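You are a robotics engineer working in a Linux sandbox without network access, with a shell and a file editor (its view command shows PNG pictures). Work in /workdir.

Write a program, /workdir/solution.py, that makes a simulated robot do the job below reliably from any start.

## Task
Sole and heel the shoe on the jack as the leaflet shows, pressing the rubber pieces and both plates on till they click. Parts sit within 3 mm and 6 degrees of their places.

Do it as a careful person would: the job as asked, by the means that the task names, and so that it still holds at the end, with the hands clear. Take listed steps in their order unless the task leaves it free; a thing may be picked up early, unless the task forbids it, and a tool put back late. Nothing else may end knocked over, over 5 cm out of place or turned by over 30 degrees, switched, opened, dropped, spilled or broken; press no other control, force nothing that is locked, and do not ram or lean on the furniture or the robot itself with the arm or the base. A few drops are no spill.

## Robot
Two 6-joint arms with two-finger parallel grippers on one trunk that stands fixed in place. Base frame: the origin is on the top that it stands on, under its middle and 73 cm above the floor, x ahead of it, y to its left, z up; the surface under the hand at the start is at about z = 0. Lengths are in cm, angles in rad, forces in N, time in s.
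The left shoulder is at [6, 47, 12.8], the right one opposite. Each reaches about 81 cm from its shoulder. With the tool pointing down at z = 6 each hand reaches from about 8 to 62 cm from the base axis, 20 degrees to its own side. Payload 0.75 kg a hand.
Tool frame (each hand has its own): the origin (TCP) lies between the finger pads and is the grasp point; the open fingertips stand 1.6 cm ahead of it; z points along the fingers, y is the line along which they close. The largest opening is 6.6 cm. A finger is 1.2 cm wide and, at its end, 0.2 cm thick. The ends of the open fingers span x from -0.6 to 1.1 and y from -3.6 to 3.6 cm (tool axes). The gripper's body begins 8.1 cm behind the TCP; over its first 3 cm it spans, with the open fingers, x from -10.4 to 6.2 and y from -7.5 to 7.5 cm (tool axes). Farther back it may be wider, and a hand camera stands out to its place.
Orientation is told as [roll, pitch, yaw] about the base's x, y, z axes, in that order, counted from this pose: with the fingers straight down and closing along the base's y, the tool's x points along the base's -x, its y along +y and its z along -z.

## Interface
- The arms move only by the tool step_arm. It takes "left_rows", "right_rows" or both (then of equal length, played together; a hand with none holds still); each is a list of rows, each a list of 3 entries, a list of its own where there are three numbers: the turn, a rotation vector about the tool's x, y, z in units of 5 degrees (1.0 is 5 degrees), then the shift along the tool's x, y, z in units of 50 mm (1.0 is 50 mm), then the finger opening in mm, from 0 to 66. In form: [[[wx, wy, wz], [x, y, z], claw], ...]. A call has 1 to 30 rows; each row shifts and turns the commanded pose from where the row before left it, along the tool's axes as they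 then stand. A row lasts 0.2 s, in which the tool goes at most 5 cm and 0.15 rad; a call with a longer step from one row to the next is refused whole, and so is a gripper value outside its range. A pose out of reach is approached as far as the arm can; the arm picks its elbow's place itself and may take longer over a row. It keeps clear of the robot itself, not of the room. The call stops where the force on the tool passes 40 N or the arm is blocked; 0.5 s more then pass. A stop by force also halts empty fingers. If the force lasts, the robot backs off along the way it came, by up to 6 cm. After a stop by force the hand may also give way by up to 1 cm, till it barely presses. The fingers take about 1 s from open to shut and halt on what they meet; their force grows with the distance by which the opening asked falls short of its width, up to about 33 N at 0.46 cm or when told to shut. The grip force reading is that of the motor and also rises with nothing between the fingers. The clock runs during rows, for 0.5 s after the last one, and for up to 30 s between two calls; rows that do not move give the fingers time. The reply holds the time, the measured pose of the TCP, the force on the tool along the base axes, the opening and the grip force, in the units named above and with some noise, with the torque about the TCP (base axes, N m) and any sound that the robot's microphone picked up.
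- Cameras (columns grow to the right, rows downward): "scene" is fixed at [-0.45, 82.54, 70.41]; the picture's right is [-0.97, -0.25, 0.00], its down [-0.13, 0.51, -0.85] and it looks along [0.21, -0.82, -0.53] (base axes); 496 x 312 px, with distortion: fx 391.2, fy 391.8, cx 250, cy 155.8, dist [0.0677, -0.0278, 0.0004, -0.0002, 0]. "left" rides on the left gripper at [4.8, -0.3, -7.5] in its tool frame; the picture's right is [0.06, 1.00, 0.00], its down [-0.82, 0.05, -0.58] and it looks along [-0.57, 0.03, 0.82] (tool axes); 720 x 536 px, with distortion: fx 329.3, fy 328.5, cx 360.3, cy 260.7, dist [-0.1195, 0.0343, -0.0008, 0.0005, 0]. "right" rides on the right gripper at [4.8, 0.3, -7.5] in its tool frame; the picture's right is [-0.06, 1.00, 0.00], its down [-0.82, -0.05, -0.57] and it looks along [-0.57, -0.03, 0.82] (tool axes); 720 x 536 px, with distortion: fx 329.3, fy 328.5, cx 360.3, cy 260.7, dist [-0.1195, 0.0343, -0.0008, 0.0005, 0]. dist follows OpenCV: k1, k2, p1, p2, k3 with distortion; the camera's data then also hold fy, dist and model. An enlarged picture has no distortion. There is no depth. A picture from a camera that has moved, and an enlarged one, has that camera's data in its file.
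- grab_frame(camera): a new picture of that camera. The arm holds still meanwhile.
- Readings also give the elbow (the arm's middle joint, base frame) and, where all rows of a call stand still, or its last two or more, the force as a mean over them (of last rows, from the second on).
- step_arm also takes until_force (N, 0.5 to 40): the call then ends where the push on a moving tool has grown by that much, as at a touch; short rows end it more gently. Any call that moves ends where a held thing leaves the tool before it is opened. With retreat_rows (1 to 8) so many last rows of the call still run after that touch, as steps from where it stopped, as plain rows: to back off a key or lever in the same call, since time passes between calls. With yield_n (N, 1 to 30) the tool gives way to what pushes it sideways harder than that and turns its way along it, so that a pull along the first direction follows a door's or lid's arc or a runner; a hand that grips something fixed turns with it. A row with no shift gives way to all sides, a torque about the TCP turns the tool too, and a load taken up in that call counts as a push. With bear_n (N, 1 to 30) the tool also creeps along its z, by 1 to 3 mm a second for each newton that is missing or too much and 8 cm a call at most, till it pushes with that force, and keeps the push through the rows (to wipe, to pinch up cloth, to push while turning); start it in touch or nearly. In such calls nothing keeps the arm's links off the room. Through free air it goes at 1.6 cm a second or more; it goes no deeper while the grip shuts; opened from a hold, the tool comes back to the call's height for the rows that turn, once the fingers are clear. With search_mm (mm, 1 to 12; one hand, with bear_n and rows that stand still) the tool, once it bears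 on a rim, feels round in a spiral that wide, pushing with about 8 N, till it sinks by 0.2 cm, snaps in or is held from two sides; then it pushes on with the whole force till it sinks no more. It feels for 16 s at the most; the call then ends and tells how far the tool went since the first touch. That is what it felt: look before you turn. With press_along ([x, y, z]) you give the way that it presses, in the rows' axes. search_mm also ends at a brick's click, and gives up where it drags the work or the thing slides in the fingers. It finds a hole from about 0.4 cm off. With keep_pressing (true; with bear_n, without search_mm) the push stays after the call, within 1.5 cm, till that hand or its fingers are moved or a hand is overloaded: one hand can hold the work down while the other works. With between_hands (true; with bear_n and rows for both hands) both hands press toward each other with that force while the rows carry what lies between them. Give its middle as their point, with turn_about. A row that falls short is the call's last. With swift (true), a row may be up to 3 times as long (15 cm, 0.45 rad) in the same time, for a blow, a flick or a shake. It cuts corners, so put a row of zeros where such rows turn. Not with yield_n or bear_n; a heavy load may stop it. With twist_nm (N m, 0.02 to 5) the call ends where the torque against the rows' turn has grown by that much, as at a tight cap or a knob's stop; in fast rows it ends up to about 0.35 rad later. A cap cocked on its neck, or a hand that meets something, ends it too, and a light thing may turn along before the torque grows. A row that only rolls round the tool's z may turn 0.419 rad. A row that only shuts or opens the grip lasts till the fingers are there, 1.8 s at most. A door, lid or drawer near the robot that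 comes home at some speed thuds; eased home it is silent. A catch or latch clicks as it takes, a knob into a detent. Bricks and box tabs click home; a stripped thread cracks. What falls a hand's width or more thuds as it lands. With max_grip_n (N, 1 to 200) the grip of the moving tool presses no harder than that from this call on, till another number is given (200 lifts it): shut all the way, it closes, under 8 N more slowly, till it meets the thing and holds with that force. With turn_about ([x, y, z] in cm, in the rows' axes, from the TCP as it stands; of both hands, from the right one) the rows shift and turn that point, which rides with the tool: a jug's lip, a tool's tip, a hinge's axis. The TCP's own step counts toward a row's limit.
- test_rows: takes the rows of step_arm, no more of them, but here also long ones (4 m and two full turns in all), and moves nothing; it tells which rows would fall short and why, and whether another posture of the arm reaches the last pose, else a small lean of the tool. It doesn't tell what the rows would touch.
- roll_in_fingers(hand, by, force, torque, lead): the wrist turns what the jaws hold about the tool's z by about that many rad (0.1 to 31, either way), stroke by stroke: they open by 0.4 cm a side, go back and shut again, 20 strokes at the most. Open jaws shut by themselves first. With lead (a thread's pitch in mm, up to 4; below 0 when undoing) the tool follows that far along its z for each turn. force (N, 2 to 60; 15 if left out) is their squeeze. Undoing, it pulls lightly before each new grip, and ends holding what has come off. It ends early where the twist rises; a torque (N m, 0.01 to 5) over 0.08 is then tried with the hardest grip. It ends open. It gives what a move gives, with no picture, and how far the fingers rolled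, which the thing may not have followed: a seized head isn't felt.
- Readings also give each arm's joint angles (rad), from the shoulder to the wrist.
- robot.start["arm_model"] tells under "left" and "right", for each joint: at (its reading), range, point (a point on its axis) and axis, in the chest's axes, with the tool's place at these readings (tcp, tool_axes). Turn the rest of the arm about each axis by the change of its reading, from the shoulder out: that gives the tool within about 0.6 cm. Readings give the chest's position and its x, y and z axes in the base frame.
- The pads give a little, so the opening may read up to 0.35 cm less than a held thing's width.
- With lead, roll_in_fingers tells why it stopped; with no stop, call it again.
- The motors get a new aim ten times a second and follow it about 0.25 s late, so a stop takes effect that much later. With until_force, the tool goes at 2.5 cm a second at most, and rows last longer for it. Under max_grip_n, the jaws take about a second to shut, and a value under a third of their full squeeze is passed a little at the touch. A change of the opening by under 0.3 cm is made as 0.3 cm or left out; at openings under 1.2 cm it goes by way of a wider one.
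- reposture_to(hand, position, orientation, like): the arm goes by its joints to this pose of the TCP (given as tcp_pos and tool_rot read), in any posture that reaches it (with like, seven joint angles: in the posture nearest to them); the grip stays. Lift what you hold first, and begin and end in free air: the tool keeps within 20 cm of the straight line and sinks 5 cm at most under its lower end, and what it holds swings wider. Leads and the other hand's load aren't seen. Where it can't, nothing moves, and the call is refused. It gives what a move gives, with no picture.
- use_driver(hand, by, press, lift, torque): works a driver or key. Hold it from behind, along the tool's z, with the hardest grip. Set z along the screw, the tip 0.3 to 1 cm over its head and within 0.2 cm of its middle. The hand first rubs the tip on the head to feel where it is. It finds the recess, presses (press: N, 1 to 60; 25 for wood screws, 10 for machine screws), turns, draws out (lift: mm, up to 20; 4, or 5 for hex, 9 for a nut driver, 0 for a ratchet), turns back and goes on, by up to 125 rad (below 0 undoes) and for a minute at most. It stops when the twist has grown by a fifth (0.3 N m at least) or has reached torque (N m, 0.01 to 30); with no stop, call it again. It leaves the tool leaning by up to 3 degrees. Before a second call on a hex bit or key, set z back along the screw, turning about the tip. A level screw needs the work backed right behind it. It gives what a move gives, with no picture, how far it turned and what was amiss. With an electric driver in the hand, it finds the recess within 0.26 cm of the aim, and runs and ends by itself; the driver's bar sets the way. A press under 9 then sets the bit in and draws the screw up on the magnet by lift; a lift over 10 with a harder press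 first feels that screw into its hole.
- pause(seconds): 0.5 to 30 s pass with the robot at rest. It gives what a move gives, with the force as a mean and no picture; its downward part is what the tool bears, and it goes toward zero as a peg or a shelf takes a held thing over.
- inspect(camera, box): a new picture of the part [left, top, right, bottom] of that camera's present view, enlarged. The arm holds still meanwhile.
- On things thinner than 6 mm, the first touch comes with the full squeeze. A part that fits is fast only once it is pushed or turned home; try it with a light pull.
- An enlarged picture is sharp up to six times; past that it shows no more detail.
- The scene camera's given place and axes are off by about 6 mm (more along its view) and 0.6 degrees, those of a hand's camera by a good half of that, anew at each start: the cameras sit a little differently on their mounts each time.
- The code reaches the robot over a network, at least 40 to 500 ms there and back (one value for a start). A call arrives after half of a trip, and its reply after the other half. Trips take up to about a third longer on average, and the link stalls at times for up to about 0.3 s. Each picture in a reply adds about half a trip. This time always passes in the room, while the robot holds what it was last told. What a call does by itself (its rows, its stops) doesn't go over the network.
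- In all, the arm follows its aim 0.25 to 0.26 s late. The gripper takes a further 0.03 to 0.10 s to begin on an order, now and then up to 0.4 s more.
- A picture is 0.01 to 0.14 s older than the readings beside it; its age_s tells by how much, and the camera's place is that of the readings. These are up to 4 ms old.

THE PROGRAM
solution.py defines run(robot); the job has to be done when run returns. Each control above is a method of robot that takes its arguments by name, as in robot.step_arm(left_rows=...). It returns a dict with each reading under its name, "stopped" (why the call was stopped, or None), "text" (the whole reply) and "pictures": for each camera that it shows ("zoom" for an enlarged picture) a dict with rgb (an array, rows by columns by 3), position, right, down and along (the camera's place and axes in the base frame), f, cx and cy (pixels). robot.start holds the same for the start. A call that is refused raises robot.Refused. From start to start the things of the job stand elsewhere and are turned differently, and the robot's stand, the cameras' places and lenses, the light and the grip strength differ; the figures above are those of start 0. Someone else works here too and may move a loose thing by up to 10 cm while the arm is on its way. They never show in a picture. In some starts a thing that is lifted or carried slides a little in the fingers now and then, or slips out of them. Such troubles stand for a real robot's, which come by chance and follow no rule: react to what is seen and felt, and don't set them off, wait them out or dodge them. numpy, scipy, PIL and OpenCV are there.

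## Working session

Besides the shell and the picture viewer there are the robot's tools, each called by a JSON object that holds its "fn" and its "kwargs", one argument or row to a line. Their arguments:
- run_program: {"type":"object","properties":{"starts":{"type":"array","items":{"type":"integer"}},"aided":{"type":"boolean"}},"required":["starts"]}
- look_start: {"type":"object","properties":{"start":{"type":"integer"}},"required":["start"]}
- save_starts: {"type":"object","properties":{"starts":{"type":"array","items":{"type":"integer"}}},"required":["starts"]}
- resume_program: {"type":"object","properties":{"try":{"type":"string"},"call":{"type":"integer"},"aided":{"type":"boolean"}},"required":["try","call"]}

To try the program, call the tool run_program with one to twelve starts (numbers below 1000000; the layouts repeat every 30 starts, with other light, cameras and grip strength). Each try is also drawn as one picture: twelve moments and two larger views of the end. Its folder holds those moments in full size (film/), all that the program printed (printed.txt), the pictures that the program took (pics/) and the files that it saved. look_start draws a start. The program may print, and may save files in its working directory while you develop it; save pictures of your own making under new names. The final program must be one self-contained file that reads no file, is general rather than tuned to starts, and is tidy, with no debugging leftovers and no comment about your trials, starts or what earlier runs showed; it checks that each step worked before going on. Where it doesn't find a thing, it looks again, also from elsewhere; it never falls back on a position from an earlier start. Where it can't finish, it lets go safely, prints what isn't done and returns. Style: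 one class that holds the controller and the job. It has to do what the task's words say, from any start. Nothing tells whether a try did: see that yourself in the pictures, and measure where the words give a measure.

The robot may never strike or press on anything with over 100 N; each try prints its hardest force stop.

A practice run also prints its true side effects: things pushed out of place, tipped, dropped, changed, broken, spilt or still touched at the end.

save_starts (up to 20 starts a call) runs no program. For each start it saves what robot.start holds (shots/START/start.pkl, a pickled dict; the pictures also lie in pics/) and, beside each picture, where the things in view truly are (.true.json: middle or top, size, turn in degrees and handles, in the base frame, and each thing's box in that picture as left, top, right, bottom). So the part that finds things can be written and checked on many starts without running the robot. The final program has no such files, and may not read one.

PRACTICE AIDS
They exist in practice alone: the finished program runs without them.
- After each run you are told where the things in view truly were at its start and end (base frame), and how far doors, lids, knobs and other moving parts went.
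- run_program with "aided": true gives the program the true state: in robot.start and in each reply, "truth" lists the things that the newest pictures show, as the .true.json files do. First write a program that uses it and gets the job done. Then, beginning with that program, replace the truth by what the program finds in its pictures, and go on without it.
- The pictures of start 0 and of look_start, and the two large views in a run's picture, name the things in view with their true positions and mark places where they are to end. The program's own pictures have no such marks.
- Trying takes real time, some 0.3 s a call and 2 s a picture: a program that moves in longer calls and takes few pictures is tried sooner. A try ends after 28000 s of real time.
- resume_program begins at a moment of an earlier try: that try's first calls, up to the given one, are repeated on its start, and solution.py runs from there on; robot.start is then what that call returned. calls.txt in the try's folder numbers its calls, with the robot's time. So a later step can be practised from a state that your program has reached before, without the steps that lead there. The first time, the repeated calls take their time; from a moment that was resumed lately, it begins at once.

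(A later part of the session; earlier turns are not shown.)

View /workdir/v/a.png

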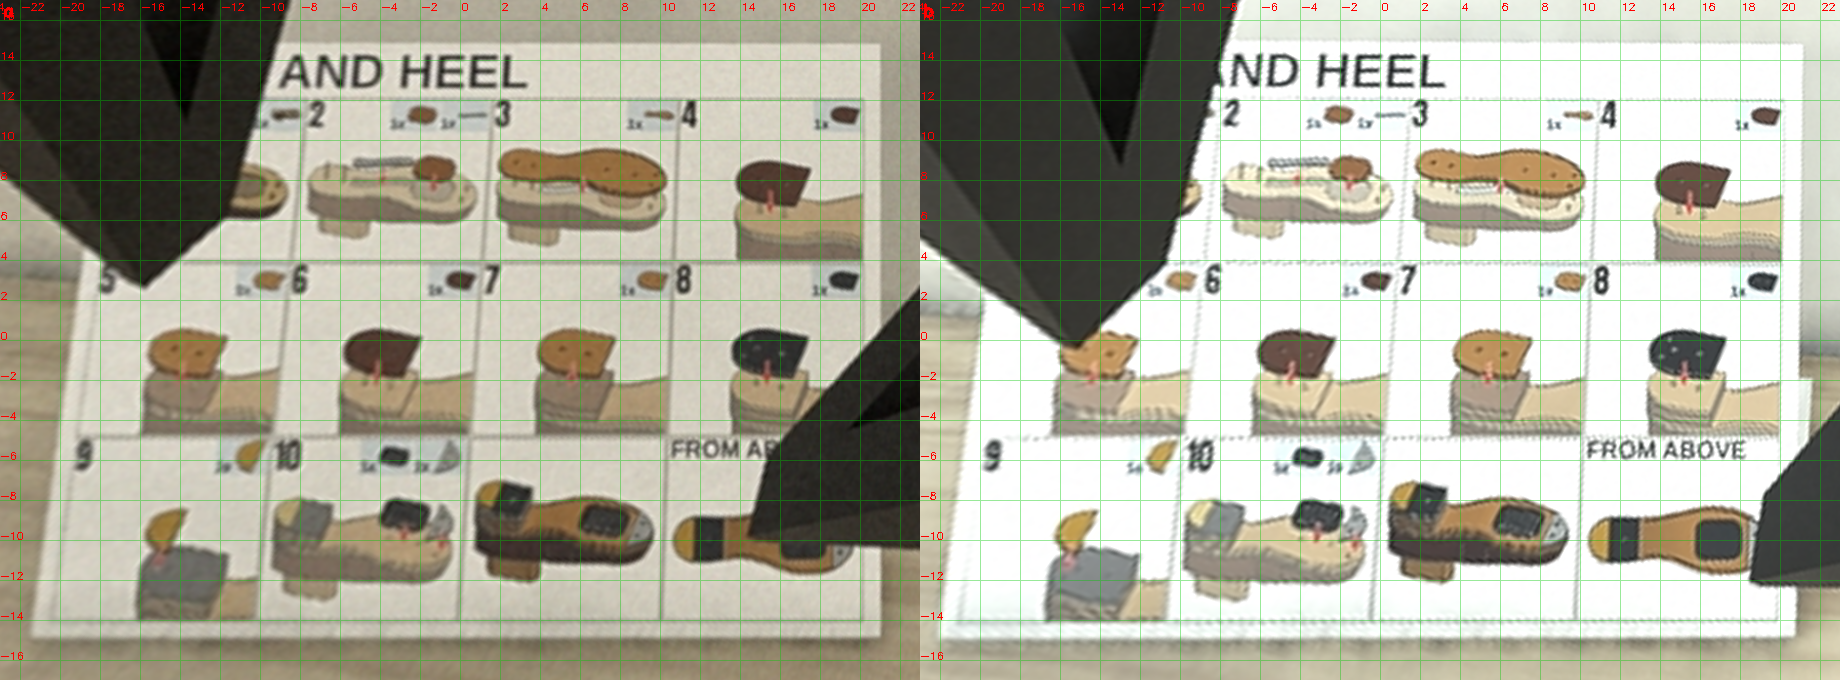

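```bash
cd /workdir && ls && wc -l src/*.py && cat src/e_job.py
```

```text
__pycache__
an10.py
an_body.py
an_droop.py
an_gap.py
an_guard.py
an_hold.py
an_probe.py
an_probe2.py
an_probe3.py
an_route.py
ba0.py
ba1.pkl
ba1.py
ba2.pkl
ba2.py
body.pkl
body2.pkl
body3.pkl
build.py
cams8.pkl
cases.pkl
ck.py
cob.py
dashes.npy
dev.py
e1.py
e2.py
ed.py
edge.py
err1.py
err2.py
err3.py
final.py
final_v1.py
fing.py
fitbody.py
fitbody2.py
fitbody3.py
fits14.pkl
fk.py
hook.py
lay.py
lay2.py
ld.py
leaf.pkl
lg.sh
mkprobe.py
mont.py
o2.sh
order.txt
ov.sh
parts0.py
parts1.pkl
parts1.py
parts2.py
pics
pinfit.py
plot.py
rect.pkl
rect_lea.npy
rect_rub.npy
refine.py
reload.txt
resume.txt
runs
shank.pkl
shoeviews.pkl
shots
smoke.py
sole.pkl
solution.py
src
src_v1
src_v2
src_v3
src_v4
src_v5
src_v6
src_v7
start0
surv.pkl
sv.py
t.py
t1.py
t1.txt
t2.py
t2.txt
t3.py
t4.py
t5.py
t6.py
t7.py
t8.py
tf.py
tf2.py
tf3.py
tp2.py
tplan.py
ts.py
v
vis.py
wait.txt
   185 src/a_base.py
   290 src/b_shapes.py
   402 src/c_vision.py
   493 src/d_control.py
    95 src/e_job.py
   829 src/e_job2.py
    31 src/x_collect.py
    35 src/x_first.py
    33 src/x_fric.py
    15 src/x_probe.py
    21 src/x_touch.py
  2429 total

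    # ------------------------------------------------------------------------ finding the things

    def go_look(self, arm, target, distance, headings=None, aslant=0.0):
        """Bring a hand's camera to look at a point; false if it cannot get there."""
        self.park(self.other(arm))
        q = self.vantage(arm, np.array(target, float), distance, headings, aslant)
        if q is not None:
            self.grip(arm, OPEN)
            self.travel(arm, q)
        return q is not None

    def find_leaflet(self):
        """Find the leaflet's stand; until then all the room that it may take up is kept clear of."""
        stands = [shift(x, -22) @ turn(z=yaw) for x in np.arange(45, 69, 3) for yaw in np.arange(-2.0, -1.1, 0.14)]
        fits = []
        for y in (-26, -12, -38):
            if all(result.support < 0.55 for result in fits) and self.go_look(self.right, (46, y, 9), 42, (0.0,), 0.8):
                view = self.photo(self.right)
                guesses = sweep(view, LEAFLET, [stand @ LEAFLET_FACE for stand in stands], (26, 0.5), (0.0,), 5)
                results = [fit(view, LEAFLET, guess, [0.01, 0.01, 0.1, 2.5, 2.5, 0.3], 1.5) for guess in guesses]
                fits += [result for result in results if result.support > 0.48 and result.seen > 0.3]
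        if fits:
            best = max(fits, key=lambda result: result.support * min(result.seen, 0.6))
            self.say("leaflet", best.support, best.seen, (best.pose @ inv(LEAFLET_FACE))[:3, 3], np.degrees(turn_of(best.pose @ inv(LEAFLET_FACE))))
            self.furniture["leaflet"] = [block(best.pose, (-21.5, -14.5, -10), (21.5, 14.5, 0.5))]
            self.screens.append(carry(best.pose, LEAFLET.rim))

    def table_view(self, arm, around=None):
        """A picture in which the shoe, its jack and the leaflet are blanked out."""
        view = self.photo(arm, around)
        top = carry(self.shoe @ SHOE.seat, SHOE.rim[::4])
        for screen in self.screens + [np.vstack([top, top * [1, 1, 0] + [0, 0, 1.5]])]:
            if carry(inv(view.pose), screen)[:, 2].min() > 1:
                hide(view, cv2.convexHull(project(view, screen).astype(np.float32))[:, 0], 3)
        return view

    def may_lie_at(self, part, place):
        """Whether a place is on the table; the jack's black foot is not to be taken for rubber."""
        on_foot = (np.abs(carry(inv(self.home), place)[:2]) < (12.6, 4.2)).all()
        return place[0] > 2 and abs(place[1]) < 65 and not (on_foot and part.colour is BLACK)

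    def survey(self, spots, least=0.35):
        """Look down at some places of the table, and keep what may be parts as hints."""
        views = []
        for spot in spots:
            for arm in self.arms if spot[1] > 0 else self.arms[::-1]:
                if self.go_look(arm, (*spot, 1.0), 34, (0.0, np.pi)):
                    views.append(self.table_view(arm))
                    views[-1].spot = spot
                    break
        grid = np.array([(x, y, 0.0) for x in range(8, 50, 2) for y in range(-56, 58, 2)])
        for arm in self.arms:
            tones = [tone(pixels_at(view.image, project(view, grid))[in_sight(view, grid), 0])
                     for view in views if view.arm is arm]
            if arm.table is None and tones:
                arm.table = np.median(np.vstack(tones), axis=0)
        kinds = {thing.part.name: thing.part for thing in self.things if not thing.done}
        for view in views:
            view.table, plane = view.arm.table, shift(*view.spot, 1.2)
            for part in kinds.values():
                results = search(view, part, [plane], (22, 33), 8 if part.shiny else 4)
                results += search_by_holes(view, part, plane) if part is TOE else []
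                self.hints += [Record(part=part, pose=result.pose, merit=result.merit) for result in results
                               if self.may_lie_at(part, result.pose[:3, 3])]
        self.assign(least)
        return views

    def assign(self, least):
        """Give each thing that is missing the best hint that no other thing accounts for."""
        def accounts_for(thing, hint):
            inner = carry(hint.pose, hint.part.inner)
            if thing.part.name == hint.part.name and hint.part is not OUTSOLE:
                return norm(thing.pose[:2, 3] - hint.pose[:2, 3]) < 2.5 or under(thing.part, thing.pose, inner).mean() > 0.3
            doubtful = hint.merit < 0.7 or hint.part.colour is thing.part.colour
            return doubtful and under(thing.part, thing.pose, inner, 0.3).mean() > 0.7

        for hint in sorted(self.hints, key=lambda hint: -hint.merit - 0.3 * (hint.part is OUTSOLE)):
            known = [thing for thing in self.things if thing.pose is not None]
            wanted = [thing for thing in self.things if thing.pose is None and thing.part.name == hint.part.name]
            if wanted and hint.merit > least and not any(accounts_for(thing, hint) for thing in known):
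                wanted[0].pose, wanted[0].view, wanted[0].sure = hint.pose, None, hint.merit > 0.72
                self.say("assign", hint.part.name, "%.2f" % hint.merit, hint.pose[:3, 3], "%.0f" % np.degrees(slant(hint.pose)))

    def find_boards(self):
        """Survey the table; the boards that the parts lie on, with their posts, are things to keep clear of."""
        views = self.survey(SPOTS[:6])
        boards = boards_in(views)
        self.say("boards", [board[:2, 3] for board in boards])
        self.furniture["boards"] = [block(board, (-14, -9, 0), (14, 9, BOARD.thick)) for board in boards]
        ways = [(borne_out(views, POSTS, board @ turn(z=yaw)), board @ turn(z=yaw)) for board in boards for yaw in (0, np.pi)]
        merit, way = max(ways, key=lambda entry: entry[0], default=(0, None))
        self.say("posts", [entry[0] for entry in ways])
        if merit > 0.25:
            self.furniture["posts"] = [block(way, (a, b, 0), (c, d, top)) for a, b, c, d, top in SOLE_POSTS]
```

```bash
cd /workdir && cat src/a_base.py src/c_vision.py
```

```text
"""Sole and heel the shoe on the jack, in the order of the leaflet.

Every thing is found by fitting its known outline to the edges in the hand cameras' pictures.
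The shoe also serves as the target on which both arms calibrate their own joints. Lengths are
in cm, angles in rad, and poses are 4 x 4 matrices. A twist is a small motion: a turn about
a pivot, then a shift, both along the base axes.
"""
import contextlib
import functools
import itertools
import re
from types import SimpleNamespace as Record

import cv2
import numpy as np
from numpy.linalg import inv, norm
from scipy.linalg import block_diag
from scipy.ndimage import gaussian_filter, gaussian_filter1d
from scipy.optimize import lsq_linear
from scipy.spatial.transform import Rotation

# ---------------------------------------------------------------------------- rigid motions


def shift(x=0.0, y=0.0, z=0.0):
    pose = np.eye(4)
    pose[:3, 3] = x, y, z
    return pose


def turn(x=0.0, y=0.0, z=0.0):
    pose = np.eye(4)
    pose[:3, :3] = cv2.Rodrigues(np.array([x, y, z], float))[0]
    return pose


def turn_of(pose):
    return Rotation.from_matrix(pose[:3, :3]).as_rotvec()


def carry(pose, points):
    return np.asarray(points, float) @ pose[:3, :3].T + pose[:3, 3]


def twisted(pose, twist, pivot):
    return shift(*(pivot + twist[3:])) @ turn(*twist[:3]) @ shift(*-pivot) @ pose


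def twist_between(start, end, pivot):
    motion = end @ inv(start)
    return np.r_[turn_of(motion), carry(motion, pivot) - pivot]


def slant(pose):
    """Angle between a frame's z and the vertical."""
    return np.arccos(np.clip(pose[2, 2], -1, 1))


def upright(pose):
    return shift(*pose[:3, 3]) @ turn(z=np.arctan2(pose[1, 0], pose[0, 0]))


def unit(vectors):
    return vectors / (norm(vectors, axis=-1, keepdims=True) + 1e-12)


# ---------------------------------------------------------------------------- the arms
# The "tool" frame has the TCP's axes and lies midway between the ends of the fingers.

DOWN = np.diag([-1.0, 1.0, -1.0, 1.0])
TIPS = shift(0.4, 0.0, 1.6)
ELBOW_OFFSET, UPPER_ARM, FOREARM, HAND = 5.955, 30.0, 30.0, 19.97
LOWEST = np.array([-1.9, -1.5, 0.5, -2.9, 0.2, -2.95])
HIGHEST = np.array([1.9, 1.15, 2.85, 2.9, 2.1, 2.95])
OPEN = 6.6


def shoulder(side):
    return np.array([6.0, -47.0 * side, 12.8])


def links(side, q):
    """Frames of the upper arm, the forearm and the TCP; side is +1 right, -1 left."""
    upper = shift(*shoulder(side)) @ turn(z=side * q[0]) @ turn(y=q[1])
    fore = upper @ shift(ELBOW_OFFSET, 0, UPPER_ARM) @ turn(y=q[2])
    wrist = fore @ shift(z=FOREARM) @ turn(z=side * q[3]) @ turn(y=q[4]) @ turn(z=side * q[5])
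    return upper, fore, wrist @ shift(z=HAND)


def forward(side, q):
    return links(side, q)[2]


def inverse(side, tcp):
    """Joint angles for one or many TCP poses, elbow up; a pose that is too far gives an elbow out of range."""
    x, y, z = (tcp[..., :3, 3] - HAND * tcp[..., :3, 2] - shoulder(side)).T
    upper = np.hypot(ELBOW_OFFSET, UPPER_ARM)
    crook = np.arctan2(ELBOW_OFFSET, UPPER_ARM)
    bend = np.arccos(np.clip((x * x + y * y + z * z - upper**2 - FOREARM**2) / (2 * upper * FOREARM), -1, 0.97))
    waist = np.arctan2(y, x)
    lean = np.arctan2(np.hypot(x, y), z) - crook - np.arctan2(FOREARM * np.sin(bend), upper + FOREARM * np.cos(bend))
    fore = Rotation.from_euler("ZY", np.array([waist, lean + bend + crook]).T).as_matrix()
    rest = fore.swapaxes(-1, -2) @ tcp[..., :3, :3]
    return np.array([side * waist, lean, bend + crook, side * np.arctan2(rest[..., 1, 2], rest[..., 0, 2]),
                     np.arccos(np.clip(rest[..., 2, 2], -1, 1)), side * np.arctan2(rest[..., 2, 1], -rest[..., 2, 0])]).T


def in_range(q, margin=0.0):
    return np.all((q > LOWEST + margin) & (q < HIGHEST - margin), axis=-1)


def strain(q):
    """A cost for postures that are stretched or near the wrist's dead point."""
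    _, _, elbow, twist, wrist, _ = q.T
    return 3 * np.maximum(1.15 - elbow, 0) ** 2 + 3 * np.maximum(0.55 - wrist, 0) ** 2 + 0.03 * twist**2


def lead(side, q, sense):
    """How far each joint's command must run ahead to overcome weight and friction."""
    reach = norm(forward(side, q)[:2, 3] - shoulder(side)[:2])
    rising = np.array([0.002, 0.004 - 0.00019 * reach, -0.001, 0.002, 0.0, 0.002])
    falling = np.array([-0.002, -0.011 - 0.00057 * reach, -0.012, 0.0, -0.005, -0.001])
    return np.where(sense > 0, rising, falling)


def tcp_of(reply, name):
    pose = shift(*reply[name + "_tcp_pos"])
    pose[:3, :3] = Rotation.from_euler("xyz", reply[name + "_tool_rot"]).as_matrix()
    return pose @ DOWN


def camera_of(picture):
    pose = shift(*picture["position"])
    axes = np.c_[picture["right"], picture["down"], picture["along"]]
    pose[:3, :3] = Rotation.from_matrix(axes).as_matrix()
    return pose


def both_fingers(points, opening):
    """Points given for one finger, with y counted outward from its pad, on both fingers."""
    points = np.asarray(points, float) + [0, opening / 2, 0]
    return np.vstack([points, points * [1, -1, 1]])


FINGER_EDGES = [((0.5, 0, 0), (-0.5, 0, 0), 8), ((-0.5, 0, 0), (-2.156, 0.46, -4.6), 30),
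                ((0.5, 0.165, 0), (1.013, 1.325, -2.6), 30)]
FINGER_HULL = [(0.5, 0, 0), (-0.5, 0, 0), (0.5, 0.17, 0), (-2.8, 0.5, -6), (1.02, 1.35, -2.6),
               (1.7, 2.2, -4.5), (2.8, 2.2, -6.5), (2.6, 0.5, -6.5), (-2.2, 0.2, -8), (2.0, 2.2, -8)]
FINGER_POINTS = [(x * (0.5 + 0.35 * d), y * (0.2 + 0.42 * d) + 0.08 * d * (1 - y), -d)
                 for d in (0, 0.8, 1.8, 3.2, 5) for x in (-1, 1) for y in (0, 1)]
BODY_BALLS = np.array([(0, y, -10.8, 2.4) for y in (-5.7, -2, 2, 5.7)]
                      + [(-9.4, y, -13.4, 2.3) for y in (-0.8, 0.8)]
                      + [(-5.5, 0, -14.5, 1.8), (5, 0, -9.8, 1.3), (0, 0, -15, 3.2), (0, 0, -21, 3.6)])
ARM_BALLS = [np.array([(0, 0, z) for z in (18, 24, 30)]),
             np.array([(0, 0, z) for z in (0, 6, 12, 18, 24)])]
ARM_RADIUS = 3.6
GUARD_BALLS = np.array([(0, y, z, radius) for z, radius in ((-9, 4.9), (-0.8, 2.0)) for y in (-3.3, 3.3)])


def block(pose, low, high):
    """An obstacle: the box between two corners that are given in the frame of pose."""
    low, high = np.array(low, float), np.array(high, float)
    return inv(pose @ shift(*(low + high) / 2)), (high - low) / 2


def gaps(blocks, points):
    """Distance of each point from the nearest block, negative inside."""
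    frames = np.array([frame for frame, _ in blocks])
    halves = np.array([half for _, half in blocks])
    local = points @ frames[:, :3, :3].transpose(0, 2, 1) + frames[:, None, :3, 3]
    beyond = np.abs(local) - halves[:, None]
    return (norm(np.maximum(beyond, 0), axis=2) + np.minimum(beyond.max(axis=2), 0)).min(axis=0)


def tower_gaps(side, points):
    """Distance of each point from the hull round an arm's waist and shoulder."""
    x, y, z = (points - shoulder(side)).T
    return np.hypot(np.maximum(np.hypot(x - 0.5, y) - 4.1, 0), np.maximum(z + 6.7, 0)) - 6.2


def guard_gap(side, q):
    """How far the hand is from where the robot refuses to bring it nearer to the arm's own foot."""
    balls = carry(forward(side, q), GUARD_BALLS[:, :3])
    plate = gaps([block(shift(*shoulder(side)[:2]), (-13.9, -11.7, -5), (13.9, 11.7, 4.2))], balls) + 2.5
    return (np.minimum(plate, tower_gaps(side, balls)) - GUARD_BALLS[:, 3]).min()

# ---------------------------------------------------------------------------- seeing


def project(view, points):
    local = carry(inv(view.pose), points)
    return view.centre + view.f * local[:, :2] / np.maximum(local[:, 2:], 0.5)


def pixels_at(image, places):
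    places = np.clip(places, -1e4, 1e4).astype(np.float32).reshape(len(places), -1, 2)
    return cv2.remap(image, places, None, cv2.INTER_LINEAR, borderMode=cv2.BORDER_REPLICATE)


def in_sight(view, points):
    return pixels_at(view.hidden, project(view, points))[:, 0] == 0


def hide(view, polygon, margin):
    """Mark what lies behind a polygon of pixels, so that no edge is taken from there."""
    polygon = np.clip(polygon, -1e4, 1e4).astype(np.int32)
    cv2.fillPoly(view.hidden, [polygon], 255)
    cv2.polylines(view.hidden, [polygon], True, 255, 2 * int(margin))


def hide_part(view, part, pose):
    for z in (0.0, part.thick):
        hide(view, project(view, carry(pose, part.rim + [0, 0, z])), 5)


def rim_edges(part, eye, f):
    """The edges of a part's rim that a camera at eye can tell apart, as (points, directions, weights)."""
    sight = eye - part.rim
    distance = norm(sight, axis=1)
    over = (sight * part.up).sum(axis=1) > part.thick / 2
    apart = (sight * part.out).sum(axis=1) / distance * part.thick * f / distance
    behind = apart > (4 if part.shiny else 0.7)
    crease = ~behind | (apart > 4)
    shares = (1.0, 0.4) if part.shiny else (0.3, 1.0)
    for shown, top, weight in ((crease, over, np.where(behind, shares[0], 1.0)), (behind, ~over, shares[1])):
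        shown = shown & (part.weight > 0)
        yield (part.rim + np.outer(top, [0, 0, part.thick]))[shown], part.along[shown], (part.weight * weight)[shown]


def flank_edges(part, side):
    """The outline of a strip's narrow side; seen edge on, its broad faces only mirror what is around."""
    long = part.out[:, 1] * side > 0.99
    points, along = part.rim[long] + [0, 0, 0.012], part.along[long]
    ends = [end + [0, 0, z] for end in (points[0], points[-1]) for z in np.linspace(0.3, 0.7, 3) * part.thick]
    return (np.vstack([points, points + [0, 0, part.thick - 0.024], ends]), np.vstack([along, along, [(0, 0, 1)] * 6]),
            np.r_[np.ones(2 * len(points)), np.full(6, 4.0)])


def edge_on(part, eye):
    return part is SHANK and abs(eye[1]) > 1.6 * abs(eye[:3] @ CHORD[:3, 2])


def pin_edges(foot, top, eye):
    """The far half of a pin's blunt tip, and its two flanks under the taper."""
    away = unit((top - eye) * [1, 1, 0])
    across = np.cross(away, [0, 0, 1])
    angle = np.linspace(0, np.pi, 7)[:, None]
    yield (top + PIN_TIP * (np.cos(angle) * across + np.sin(angle) * away),
           np.cos(angle) * away - np.sin(angle) * across, np.ones(7))
    drops = np.outer(np.arange(0.25, (top - foot)[2] - 0.1, 0.15), [0, 0, 1])
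    for sign in (-1, 1):
        yield top + sign * PIN_RADIUS * across - drops, unit(drops), np.ones(len(drops))


def edges(part, eye, f):
    """All edges of a model for a camera at eye (in its frame): points, directions and weights."""
    if edge_on(part, eye):
        return flank_edges(part, np.sign(eye[1]))
    found = [(part.marks, part.marks_along, np.ones(len(part.marks)))]
    if part.rim is not None:
        found = [(part.marks + [0, 0, part.thick * (eye[2] > 0)], *found[0][1:]), *rim_edges(part, eye, f)]
        points, along, facing = part.details.transpose(1, 0, 2)
        shown = ((unit(eye - points) * facing).sum(axis=1) > 0.3) & (f > 22 * norm(eye - points, axis=1)) & (eye[2] > 0)
        found.append((points[shown], along[shown], np.ones(shown.sum())))
    for foot, top in part.pins:
        found += pin_edges(foot, top, eye)
    for piece, pose in part.pieces:
        points, along, weight = edges(piece, carry(inv(pose), eye), f)
        found.append((carry(pose, points), along @ pose[:3, :3].T, weight))
    return [np.concatenate(column) for column in zip(*found)]


def nearest_edges(view, points, along, reach):
    """For each model point, the image edge across it: normal, distance in pixels, strength."""
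    place = project(view, points)
    way = unit(project(view, points + 0.01 * along) - place)
    normal = np.c_[way[:, 1], -way[:, 0]]
    steps = np.arange(-reach - 2, reach + 2.01, 0.5)
    lines = place[:, None] + steps[:, None] * normal[:, None]
    strips = [pixels_at(view.image, lines + k * way[:, None]) for k in (-1.5, 0.0, 1.5)]
    slope = 2 * norm(gaussian_filter1d(sum(strips) / 3, 1.2, axis=1, order=1), axis=2)
    drift = norm(gaussian_filter1d(strips[2] - strips[0], 1.2, axis=1), axis=2) / 3
    peak = (slope > np.roll(slope, 1, axis=1)) & (slope >= np.roll(slope, -1, axis=1))
    peak &= (slope > view.faint) & (slope > 1.5 * drift) & (np.abs(steps) <= reach)
    peak &= pixels_at(view.hidden, lines) == 0
    merit = peak * np.sqrt(slope) * np.exp(-0.5 * (steps / (0.6 * reach)) ** 2)
    best, each = merit.argmax(axis=1).clip(1, len(steps) - 2), np.arange(len(points))
    before, at, after = (slope[each, best + k] for k in (-1, 0, 1))
    distance = steps[best] + 0.25 * (before - after) / np.minimum(before - 2 * at + after, -1e-6)
    found = merit.max(axis=1) > 0
    return normal, np.where(found, distance, 0.0), np.where(found, at, 0.0)


def fit(view, part, guess, spread, reach):
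    """Pull a part's edges onto those of the picture.

    spread is how far off the guess may be (a twist), reach how far away in cm edges are sought.
    The result tells the pose, how well the picture fixes it, the share of the edges in sight
    and the share of those that the picture bears out.
    """
    pose, prior = guess, np.diag(1 / np.square(spread))
    if edge_on(part, carry(inv(guess), view.pose[:3, 3])):
        prior[:3, :3] += np.outer(*[(guess @ CHORD)[:3, 0] / 0.02] * 2)
    scale = view.f / max(norm(guess[:3, 3] - view.pose[:3, 3]), 5.0)
    finest = max(2.0, 0.04 * scale)
    widest = np.clip(reach * scale, finest, 30.0)
    for width in np.r_[widest, np.geomspace(widest, finest, 7), finest]:
        points, along, weight = edges(part, carry(inv(pose), view.pose[:3, 3]), view.f)
        points, along = carry(pose, points), along @ pose[:3, :3].T
        visible = in_sight(view, points)
        normal, distance, strength = nearest_edges(view, points, along, width)
        local = carry(inv(view.pose), points)
        depth = np.maximum(local[:, 2:], 0.5)
        pull = np.c_[normal, -(normal * local[:, :2] / depth).sum(axis=1)] * view.f / depth @ view.pose[:3, :3].T
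        rows = np.c_[np.cross(points - pose[:3, 3], pull), pull]
        trust = visible * weight * np.minimum(strength / (3 * view.faint), 1) / (1 + (distance / (0.3 * width)) ** 2)
        trust /= (0.5 * width) ** 2
        information = rows.T @ (rows * trust[:, None])
        drawn = twist_between(pose, guess, pose[:3, 3])
        step = np.linalg.solve(information + prior, rows.T @ (trust * distance) + prior @ drawn)
        pose = twisted(pose, step, pose[:3, 3])
    borne = (strength > 0) * np.exp(-np.square(distance / (0.5 * finest)))
    seen = (weight * visible).sum()
    return Record(pose=pose, information=information, seen=seen / weight.sum(),
                  support=(weight * visible * borne).sum() / max(seen, 1.0))


def direction_maps(image, blur, faint):
    """Twelve maps of how strongly the picture has an edge whose normal points each way."""
    gx, gy = (cv2.Sobel(image, -1, *order) / 8 for order in ((1, 0), (0, 1)))
    cos2, sin2 = (gx * gx - gy * gy).sum(axis=2), 2 * (gx * gy).sum(axis=2)
    power = np.hypot(cos2, sin2) + 1e-9
    gain = np.minimum(np.sqrt(power) / faint, 1) / power
    cos2, sin2 = (cv2.GaussianBlur(channel * gain, (0, 0), blur) for channel in (cos2, sin2))
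    return [cos2 * float(np.cos(2 * a)) + sin2 * float(np.sin(2 * a)) for a in np.arange(12) * np.pi / 12]


def best_shifts(maps, places, kinds, weights, size):
    """Score of a template at each of size (columns, rows) shifts; places count from the maps' corner."""
    total = np.zeros(size[::-1], np.float32)
    for (x, y), kind, weight in zip(np.round(places).astype(int), kinds, weights):
        cv2.scaleAdd(maps[kind][y:y + size[1], x:x + size[0]], float(weight), total, total)
    return total


def tone(colours):
    """Redness, blueness and brightness, such that a colour cast or an exposure only shifts them."""
    red, green, blue = np.moveaxis(np.log(colours + 8), -1, 0)
    return np.stack([red - green, blue - green, green], axis=-1)


def likeness(view, part, colours):
    """How near some colours are to a part's, from 0 to 1; in a close view the hand may shade it."""
    if part.colour is None or view.table is None:
        return np.ones(colours.shape[:-1], np.float32)
    mean, spread = part.colour
    miss = tone(colours) - view.table - mean
    miss -= np.clip(miss[..., 2:] / SHADE[2], 0, view.shade) * SHADE
    return (1 + np.square(miss / spread).sum(axis=-1) / 8) ** -2


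def upper_face(part, pose):
    """Points on the face of a part that is uppermost at a pose."""
    side = part.rim[part.out @ pose[2, :3] > 0.8][::5] + [0, 0, part.thick / 2]
    return carry(pose, side if len(side) else part.inner)


def plan_maps(view, part, sheet, shape):
    """The picture laid out on a plane: its direction maps, and last its likeness to a part's colour."""
    local = (inv(view.pose) @ sheet)[:3, [0, 1, 3]]
    warp = np.array([[view.f, 0, view.centre[0]], [0, view.f, view.centre[1]], [0, 0, 1]]) @ local
    finer = view.f * norm(sheet[:3, 0]) / norm(local @ [shape[0] / 2, shape[1] / 2, 1])
    flags = cv2.INTER_LINEAR | cv2.WARP_INVERSE_MAP
    image = cv2.warpPerspective(cv2.GaussianBlur(view.image, (0, 0), 0.4 * finer), warp, shape, flags=flags)
    blind = cv2.warpPerspective(view.hidden, warp, shape, flags=flags, borderValue=255) > 0
    blind |= np.add.outer(local[2, 1] * np.arange(shape[1]), local[2, 0] * np.arange(shape[0])) + local[2, 2] < 1
    blind = cv2.dilate(blind.astype(np.uint8), np.ones((3, 3))) > 0
    maps = direction_maps(image, 1.0, 2.5 * view.faint) + [likeness(view, part, image)]
    return [np.where(blind, 0.2, layer).astype(np.float32) for layer in maps]


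def sweep(view, part, planes, half, yaws, count, lie=np.eye(4)):
    """The likeliest poses of a part that lies on one of some planes, up to half = (x, y) from its origin."""
    scale = min(30 / part.size, 6.0)
    border = int(part.size * scale) + 3
    size = np.round(2 * np.array(half) * scale).astype(int) + 1
    picks = np.searchsorted(np.cumsum(part.weight), (np.arange(48) + 0.5) / 48 * part.weight.sum())
    every = len(part.marks) // 16 + 1
    points = carry(lie, np.vstack([part.rim[picks], part.marks[::every]]) + [0, 0, part.thick])
    along = carry(lie, np.vstack([part.along[picks], part.marks_along[::every]]))
    if edge_on(part, lie[2]):
        points, along = (carry(lie, each[::3]) for each in flank_edges(part, np.sign(lie[2, 1]))[:2])
    inner = upper_face(part, lie)
    weights = np.r_[np.full(len(points), 1 / len(points)), np.full(len(inner), 0.6 / len(inner))]
    found = []
    for plane in planes:
        sheet = plane @ shift(*-np.array(half) - border / scale, points[:, 2].mean()) @ np.diag([1 / scale] * 3 + [1])
        maps = plan_maps(view, part, sheet, tuple(int(n) for n in size + 2 * border))
        if maps[12].max() < 0.25:
            continue
        for yaw in yaws:
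            kinds = np.round((np.arctan2(along[:, 1], along[:, 0]) + yaw) * 12 / np.pi + 6).astype(int) % 12
            places = carry(turn(z=yaw), np.vstack([points, inner]))[:, :2] * scale + border
            score = best_shifts(maps, places, np.r_[kinds, [12] * len(inner)], weights, size)
            for _ in range(count):
                _, value, _, place = cv2.minMaxLoc(score)
                found.append((value, plane @ shift(*np.array(place) / scale - half) @ turn(z=yaw) @ lie))
                cv2.circle(score, place, int(1.5 * scale), -1.0, -1)
    kept = []
    for _, pose in sorted(found, key=lambda entry: -entry[0]):
        if all(departure(part, pose, other) > 0.45 * part.size for other in kept):
            kept.append(pose)
            if len(kept) == count:
                break
    return kept


def departure(part, pose, other):
    """How far any point of a part's rim lies from where it would at another pose that looks the same."""
    rim = part.rim[::8]
    return min(norm(carry(pose @ twin, rim) - carry(other, rim), axis=1).max() for twin in part.twins)


def judge(view, part, guess, spread, reach):
    """A fit with its merit: how well edges and colour speak for the part being there."""
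    if part is SHANK and abs(guess[2, 1]) > 0.62:
        # On its side the shank can only stand upright.
        guess = guess @ turn(*CHORD[:3, 0] * np.arctan((guess @ CHORD)[2, 2] / guess[2, 1]))
    result = fit(view, part, guess, spread, reach)
    inner = upper_face(part, result.pose)
    shown = in_sight(view, inner)
    colour = np.median(likeness(view, part, pixels_at(view.image, project(view, inner))[shown, 0])) if shown.any() else 0
    result.colour = colour
    result.merit = result.support * colour**0.3 * min(1.0, 0.4 + 0.75 * result.seen) * (result.seen > 0.3)
    return result


def search(view, part, planes, half, count=4, lies=None):
    """Fits of a part, at any yaw, on some planes; the best comes first."""
    yaws = np.arange(0, 2 * np.pi, 0.09)
    guesses = [pose for lie in lies or part.lies for pose in sweep(view, part, planes, half, yaws, count, lie)]
    results = [judge(view, part, guess, [0.12] * 3 + [0.8] * 3, 0.3 + 0.06 * part.size) for guess in guesses]
    return sorted(results, key=lambda result: -result.merit)


def search_by_holes(view, part, plane):
    """Fits of a part wherever two dark spots lie as far apart as its holes: on white, little else of it may show."""
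    radius = int(0.55 * view.f / norm(plane[:3, 3] - view.pose[:3, 3])) + 1
    ring = cv2.circle(np.zeros((2 * radius + 1,) * 2, np.uint8), (radius, radius), radius, 1)
    grey = view.image.sum(axis=2)
    spots = (grey < 0.7 * cv2.erode(grey, ring)) & (view.hidden == 0)
    places = (cv2.connectedComponentsWithStats(spots.astype(np.uint8))[3][1:] - view.centre) / view.f
    rays = np.c_[places, np.ones(len(places))] @ view.pose[:3, :3].T
    points = view.pose[:3, 3] + rays * (plane[2, 3] - view.pose[2, 3]) / np.minimum(rays[:, 2:], -0.1)

    def frame(a, b):
        return shift(*(a + b) / 2) @ turn(z=np.arctan2(*(b - a)[1::-1]))

    own = carry(inv(part.seat), part.places) + [0, 0, part.thick]
        if abs(norm(a - b) - norm(own[0] - own[1])) < 0.25:
            result = judge(view, part, frame(a, b) @ inv(frame(*own)), [0.03] * 3 + [0.15] * 3, 0.2)
            result.merit = (0.6 + 0.4 * result.support) * min(result.colour / 0.15, 1)
            yield result


def borne_out(views, model, pose):
    """How well some pictures together bear out a model near a pose."""
    fits = [fit(view, model, pose, [0.01, 0.01, 0.03, 0.3, 0.3, 0.2], 0.5) for view in views]
    return sum(one.support * one.seen for one in fits) / (0.3 + sum(one.seen for one in fits))


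def boards_in(views):
    """The poses of the two boards, as far as some pictures of the table show them."""
    found = [(shift(z=-result.pose[2, 3]) @ upright(result.pose), result.colour) for view in views
             for result in search(view, BOARD, [shift(*view.spot)], (22, 22), 6) if result.merit > 0.3]
    rated = [(borne_out(views, BOARD, pose) * colour**0.1, pose) for pose, colour in found if abs(pose[1, 3]) < 56]
    boards = []
    for merit, pose in sorted(rated, key=lambda entry: -entry[0]):
        if merit > 0.38 and all(norm(pose[:3, 3] - board[:3, 3]) > 17.5 for board in boards):
            boards.append(pose)
    return boards[:2]


def finger_model(opening):
    points = np.vstack([np.linspace(start, end, count + 2)[1:-1] for start, end, count in FINGER_EDGES])
    along = np.vstack([np.tile(unit(np.subtract(end, start)), (count, 1)) for start, end, count in FINGER_EDGES])
    return sketch(both_fingers(points, opening), both_fingers(along, 0))


def find_fingers(view, tool, opening):
    """Where the fingers are in a picture, as a fit of the tool frame."""
    model = finger_model(opening)
    span = int(0.16 * view.f)
    maps = [np.pad(layer, 400) for layer in direction_maps(view.image, 2.0, 6 * view.faint)]
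    fits = []
    for ahead in np.arange(-1.5, 1.6, 0.25):
        guess = shift(*ahead * view.pose[:3, 2]) @ tool
        place = project(view, carry(guess, model.marks))
        way = project(view, carry(guess, model.marks + 0.01 * model.marks_along)) - place
        kinds = np.round(np.arctan2(way[:, 1], way[:, 0]) * 12 / np.pi + 6).astype(int) % 12
        score = best_shifts(maps, place + 400 - span, kinds, np.ones(len(kinds)), np.array([2 * span + 1] * 2))
        aside = (np.array(cv2.minMaxLoc(score)[3]) - span) / view.f * (9.5 + ahead)
        fits.append(fit(view, model, shift(*view.pose[:3, :2] @ aside) @ guess, [0.008] * 3 + [0.4] * 3, 0.3))
    return max(fits, key=lambda result: result.support)


def polish(view, part, best, spread):
    """Jolt a fit in turn along each of its freedoms, to free it from edges that are not the part's."""
    for _ in range(4):
        middle = best.pose[:3, 3]
        ray, axes = middle - view.pose[:3, 3], best.pose[:3, :3].T
        jolts = [np.r_[0, 0, 0, way] for way in (0.1 * part.size * axes[0], 0.2 * axes[1], 0.04 * ray)]
        jolts += [np.r_[0.15 * axis, 0, 0, 0] for axis in axes[:2]]
        if edge_on(part, best.pose[2]):
            jolts += [np.r_[0, 0, 0, 0.15 * axes[2]], np.r_[0.04 * axes[1], 0, 0, 0], np.r_[0, 0, 0, 0.08 * ray]]
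        tried = [judge(view, part, twisted(best.pose, sign * jolt, middle), spread, 0.15 + 0.04 * part.size)
                 for jolt in jolts for sign in (1, -1)]
        before, best = best, max(tried + [best], key=lambda result: result.merit)
        if best.merit < before.merit + 0.02:
            break
    return best


def peg_contrast(view, part, pose):
    """How much darker both pegs of a part that lies on its face are than the plain beside them; nan if hidden."""
    patch = np.array([(x, y, 0) for x, y in itertools.product(np.linspace(-0.28, 0.28, 15), repeat=2)])
    contrasts = []
    for peg in part.feet * [1, 1, 0.4]:
        patches = [carry(pose, patch + peg + [0, aside, 0]) for aside in (0, -0.85 * np.copysign(1, peg[1]))]
        dark, plain = (np.quantile(pixels_at(view.image, project(view, points)).sum(axis=2), 0.03) for points in patches)
        contrasts.append(np.log((plain + 9) / (dark + 9)) if in_sight(view, np.vstack(patches)).all() else np.nan)
    return np.min(contrasts)


def recognise(view, part, guess, half):
    """The best fit of a part near where it was last seen, also if it now leans or lies otherwise."""
    def credit(result):
        # The toe plate's two faces look much alike, and the shank's bend shows only from the side.
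        doubt = 0.04 * (part is TOE and result.pose[2, 2] * guess[2, 2] < 0)
        doubt += 0.13 * (part is SHANK and result.pose[:3, 1] @ guess[:3, 1] < 0)
        return result.merit * np.exp(min(carry(result.pose, part.rim)[:, 2].min() + 0.4, 0)) - doubt

    spread, place = [0.12] * 3 + [0.6] * 3, shift(*guess[:2, 3], max(guess[2, 3], 0.2))
    guesses = [guess] + sweep(view, part, [guess], (half, half), np.arange(-0.2, 0.21, 0.08), 3)
    guesses += [pose @ turn(z=np.pi) for pose in guesses if part is PAD]
    results = [judge(view, part, pose, spread, 0.3 + 0.06 * part.size) for pose in guesses]
    level = [shift(z=z) @ place for z in (0, -1.2, -2.4, 1.5) if place[2, 3] + z > -0.4]
    leaning = [place @ turn(lean * np.cos(way), lean * np.sin(way)) for lean, step in ((0.3, 1.05), (0.65, 0.7))
               for way in np.arange(0, 6.2, step)]
    flip = half_turns(part.thick, 0)[1]
    mistakes = [flip] if part is TOE else [CHORD @ turn(z=np.pi) @ inv(CHORD)] if part is SHANK else []
    for planes in (level, leaning, None):
        rivals = [max(results, key=credit)]
        rivals += [judge(view, part, rivals[0].pose @ mistake, spread, 0.4) for mistake in mistakes]
        best = max(rivals + [polish(view, part, rival, spread) for rival in rivals], key=credit)
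        if credit(best) > 0.66 and best.support > 0.75 or planes is None:
            break
        results = [best] + search(view, part, planes, (half, half), 5)
    if part.pegs:
        upward, downward = sorted((best.pose, best.pose @ flip), key=slant)
        contrast = peg_contrast(view, part, downward)
        best.pose = downward if contrast > 0.22 or np.isnan(contrast) and guess[2, 2] < 0 else upward
    return best


def absorb(thing, view, result):
    """Take a fit as a thing's pose, bettered by what earlier views told unless it has moved since."""
    pose, middle = result.pose, result.pose[:3, 3]
    ray = middle - view.pose[:3, 3]
    doubt = inv(result.information / 10 + np.diag([20.0] * 3 + [1.0] * 3)) + np.diag([0.012**2] * 3 + [0.0] * 3)
    doubt[3:, 3:] += np.outer(ray, ray) * (0.02 if thing.part.shiny else 0.012) ** 2
    if thing.view is not None:
        earlier = min((thing.pose @ twin for twin in thing.part.twins), key=lambda other: norm(other - pose))
        miss = twist_between(pose, earlier, middle)
        moved = min(norm(view.q - thing.view.q), 2.0) if view.arm is thing.view.arm else 2.0
        both = inv(doubt + thing.doubt + np.diag([(0.002 + 0.003 * moved) ** 2] * 3 + [(0.015 + 0.12 * moved) ** 2] * 3))
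        if miss @ both @ miss < 30:
            pose, doubt = twisted(pose, doubt @ both @ miss, middle), doubt - doubt @ both @ doubt
    thing.pose, thing.doubt, thing.view, thing.sure = pose, doubt, view, True


def as_felt(view, pose, higher):
    """A pose put right by a height that was felt; a picture errs mostly along its line of sight."""
    ray = unit(pose[:3, 3] - view.pose[:3, 3])
    way = ray * ray[2] + [0, 0, 0.1]
    return shift(*way * higher / way[2]) @ pose
```

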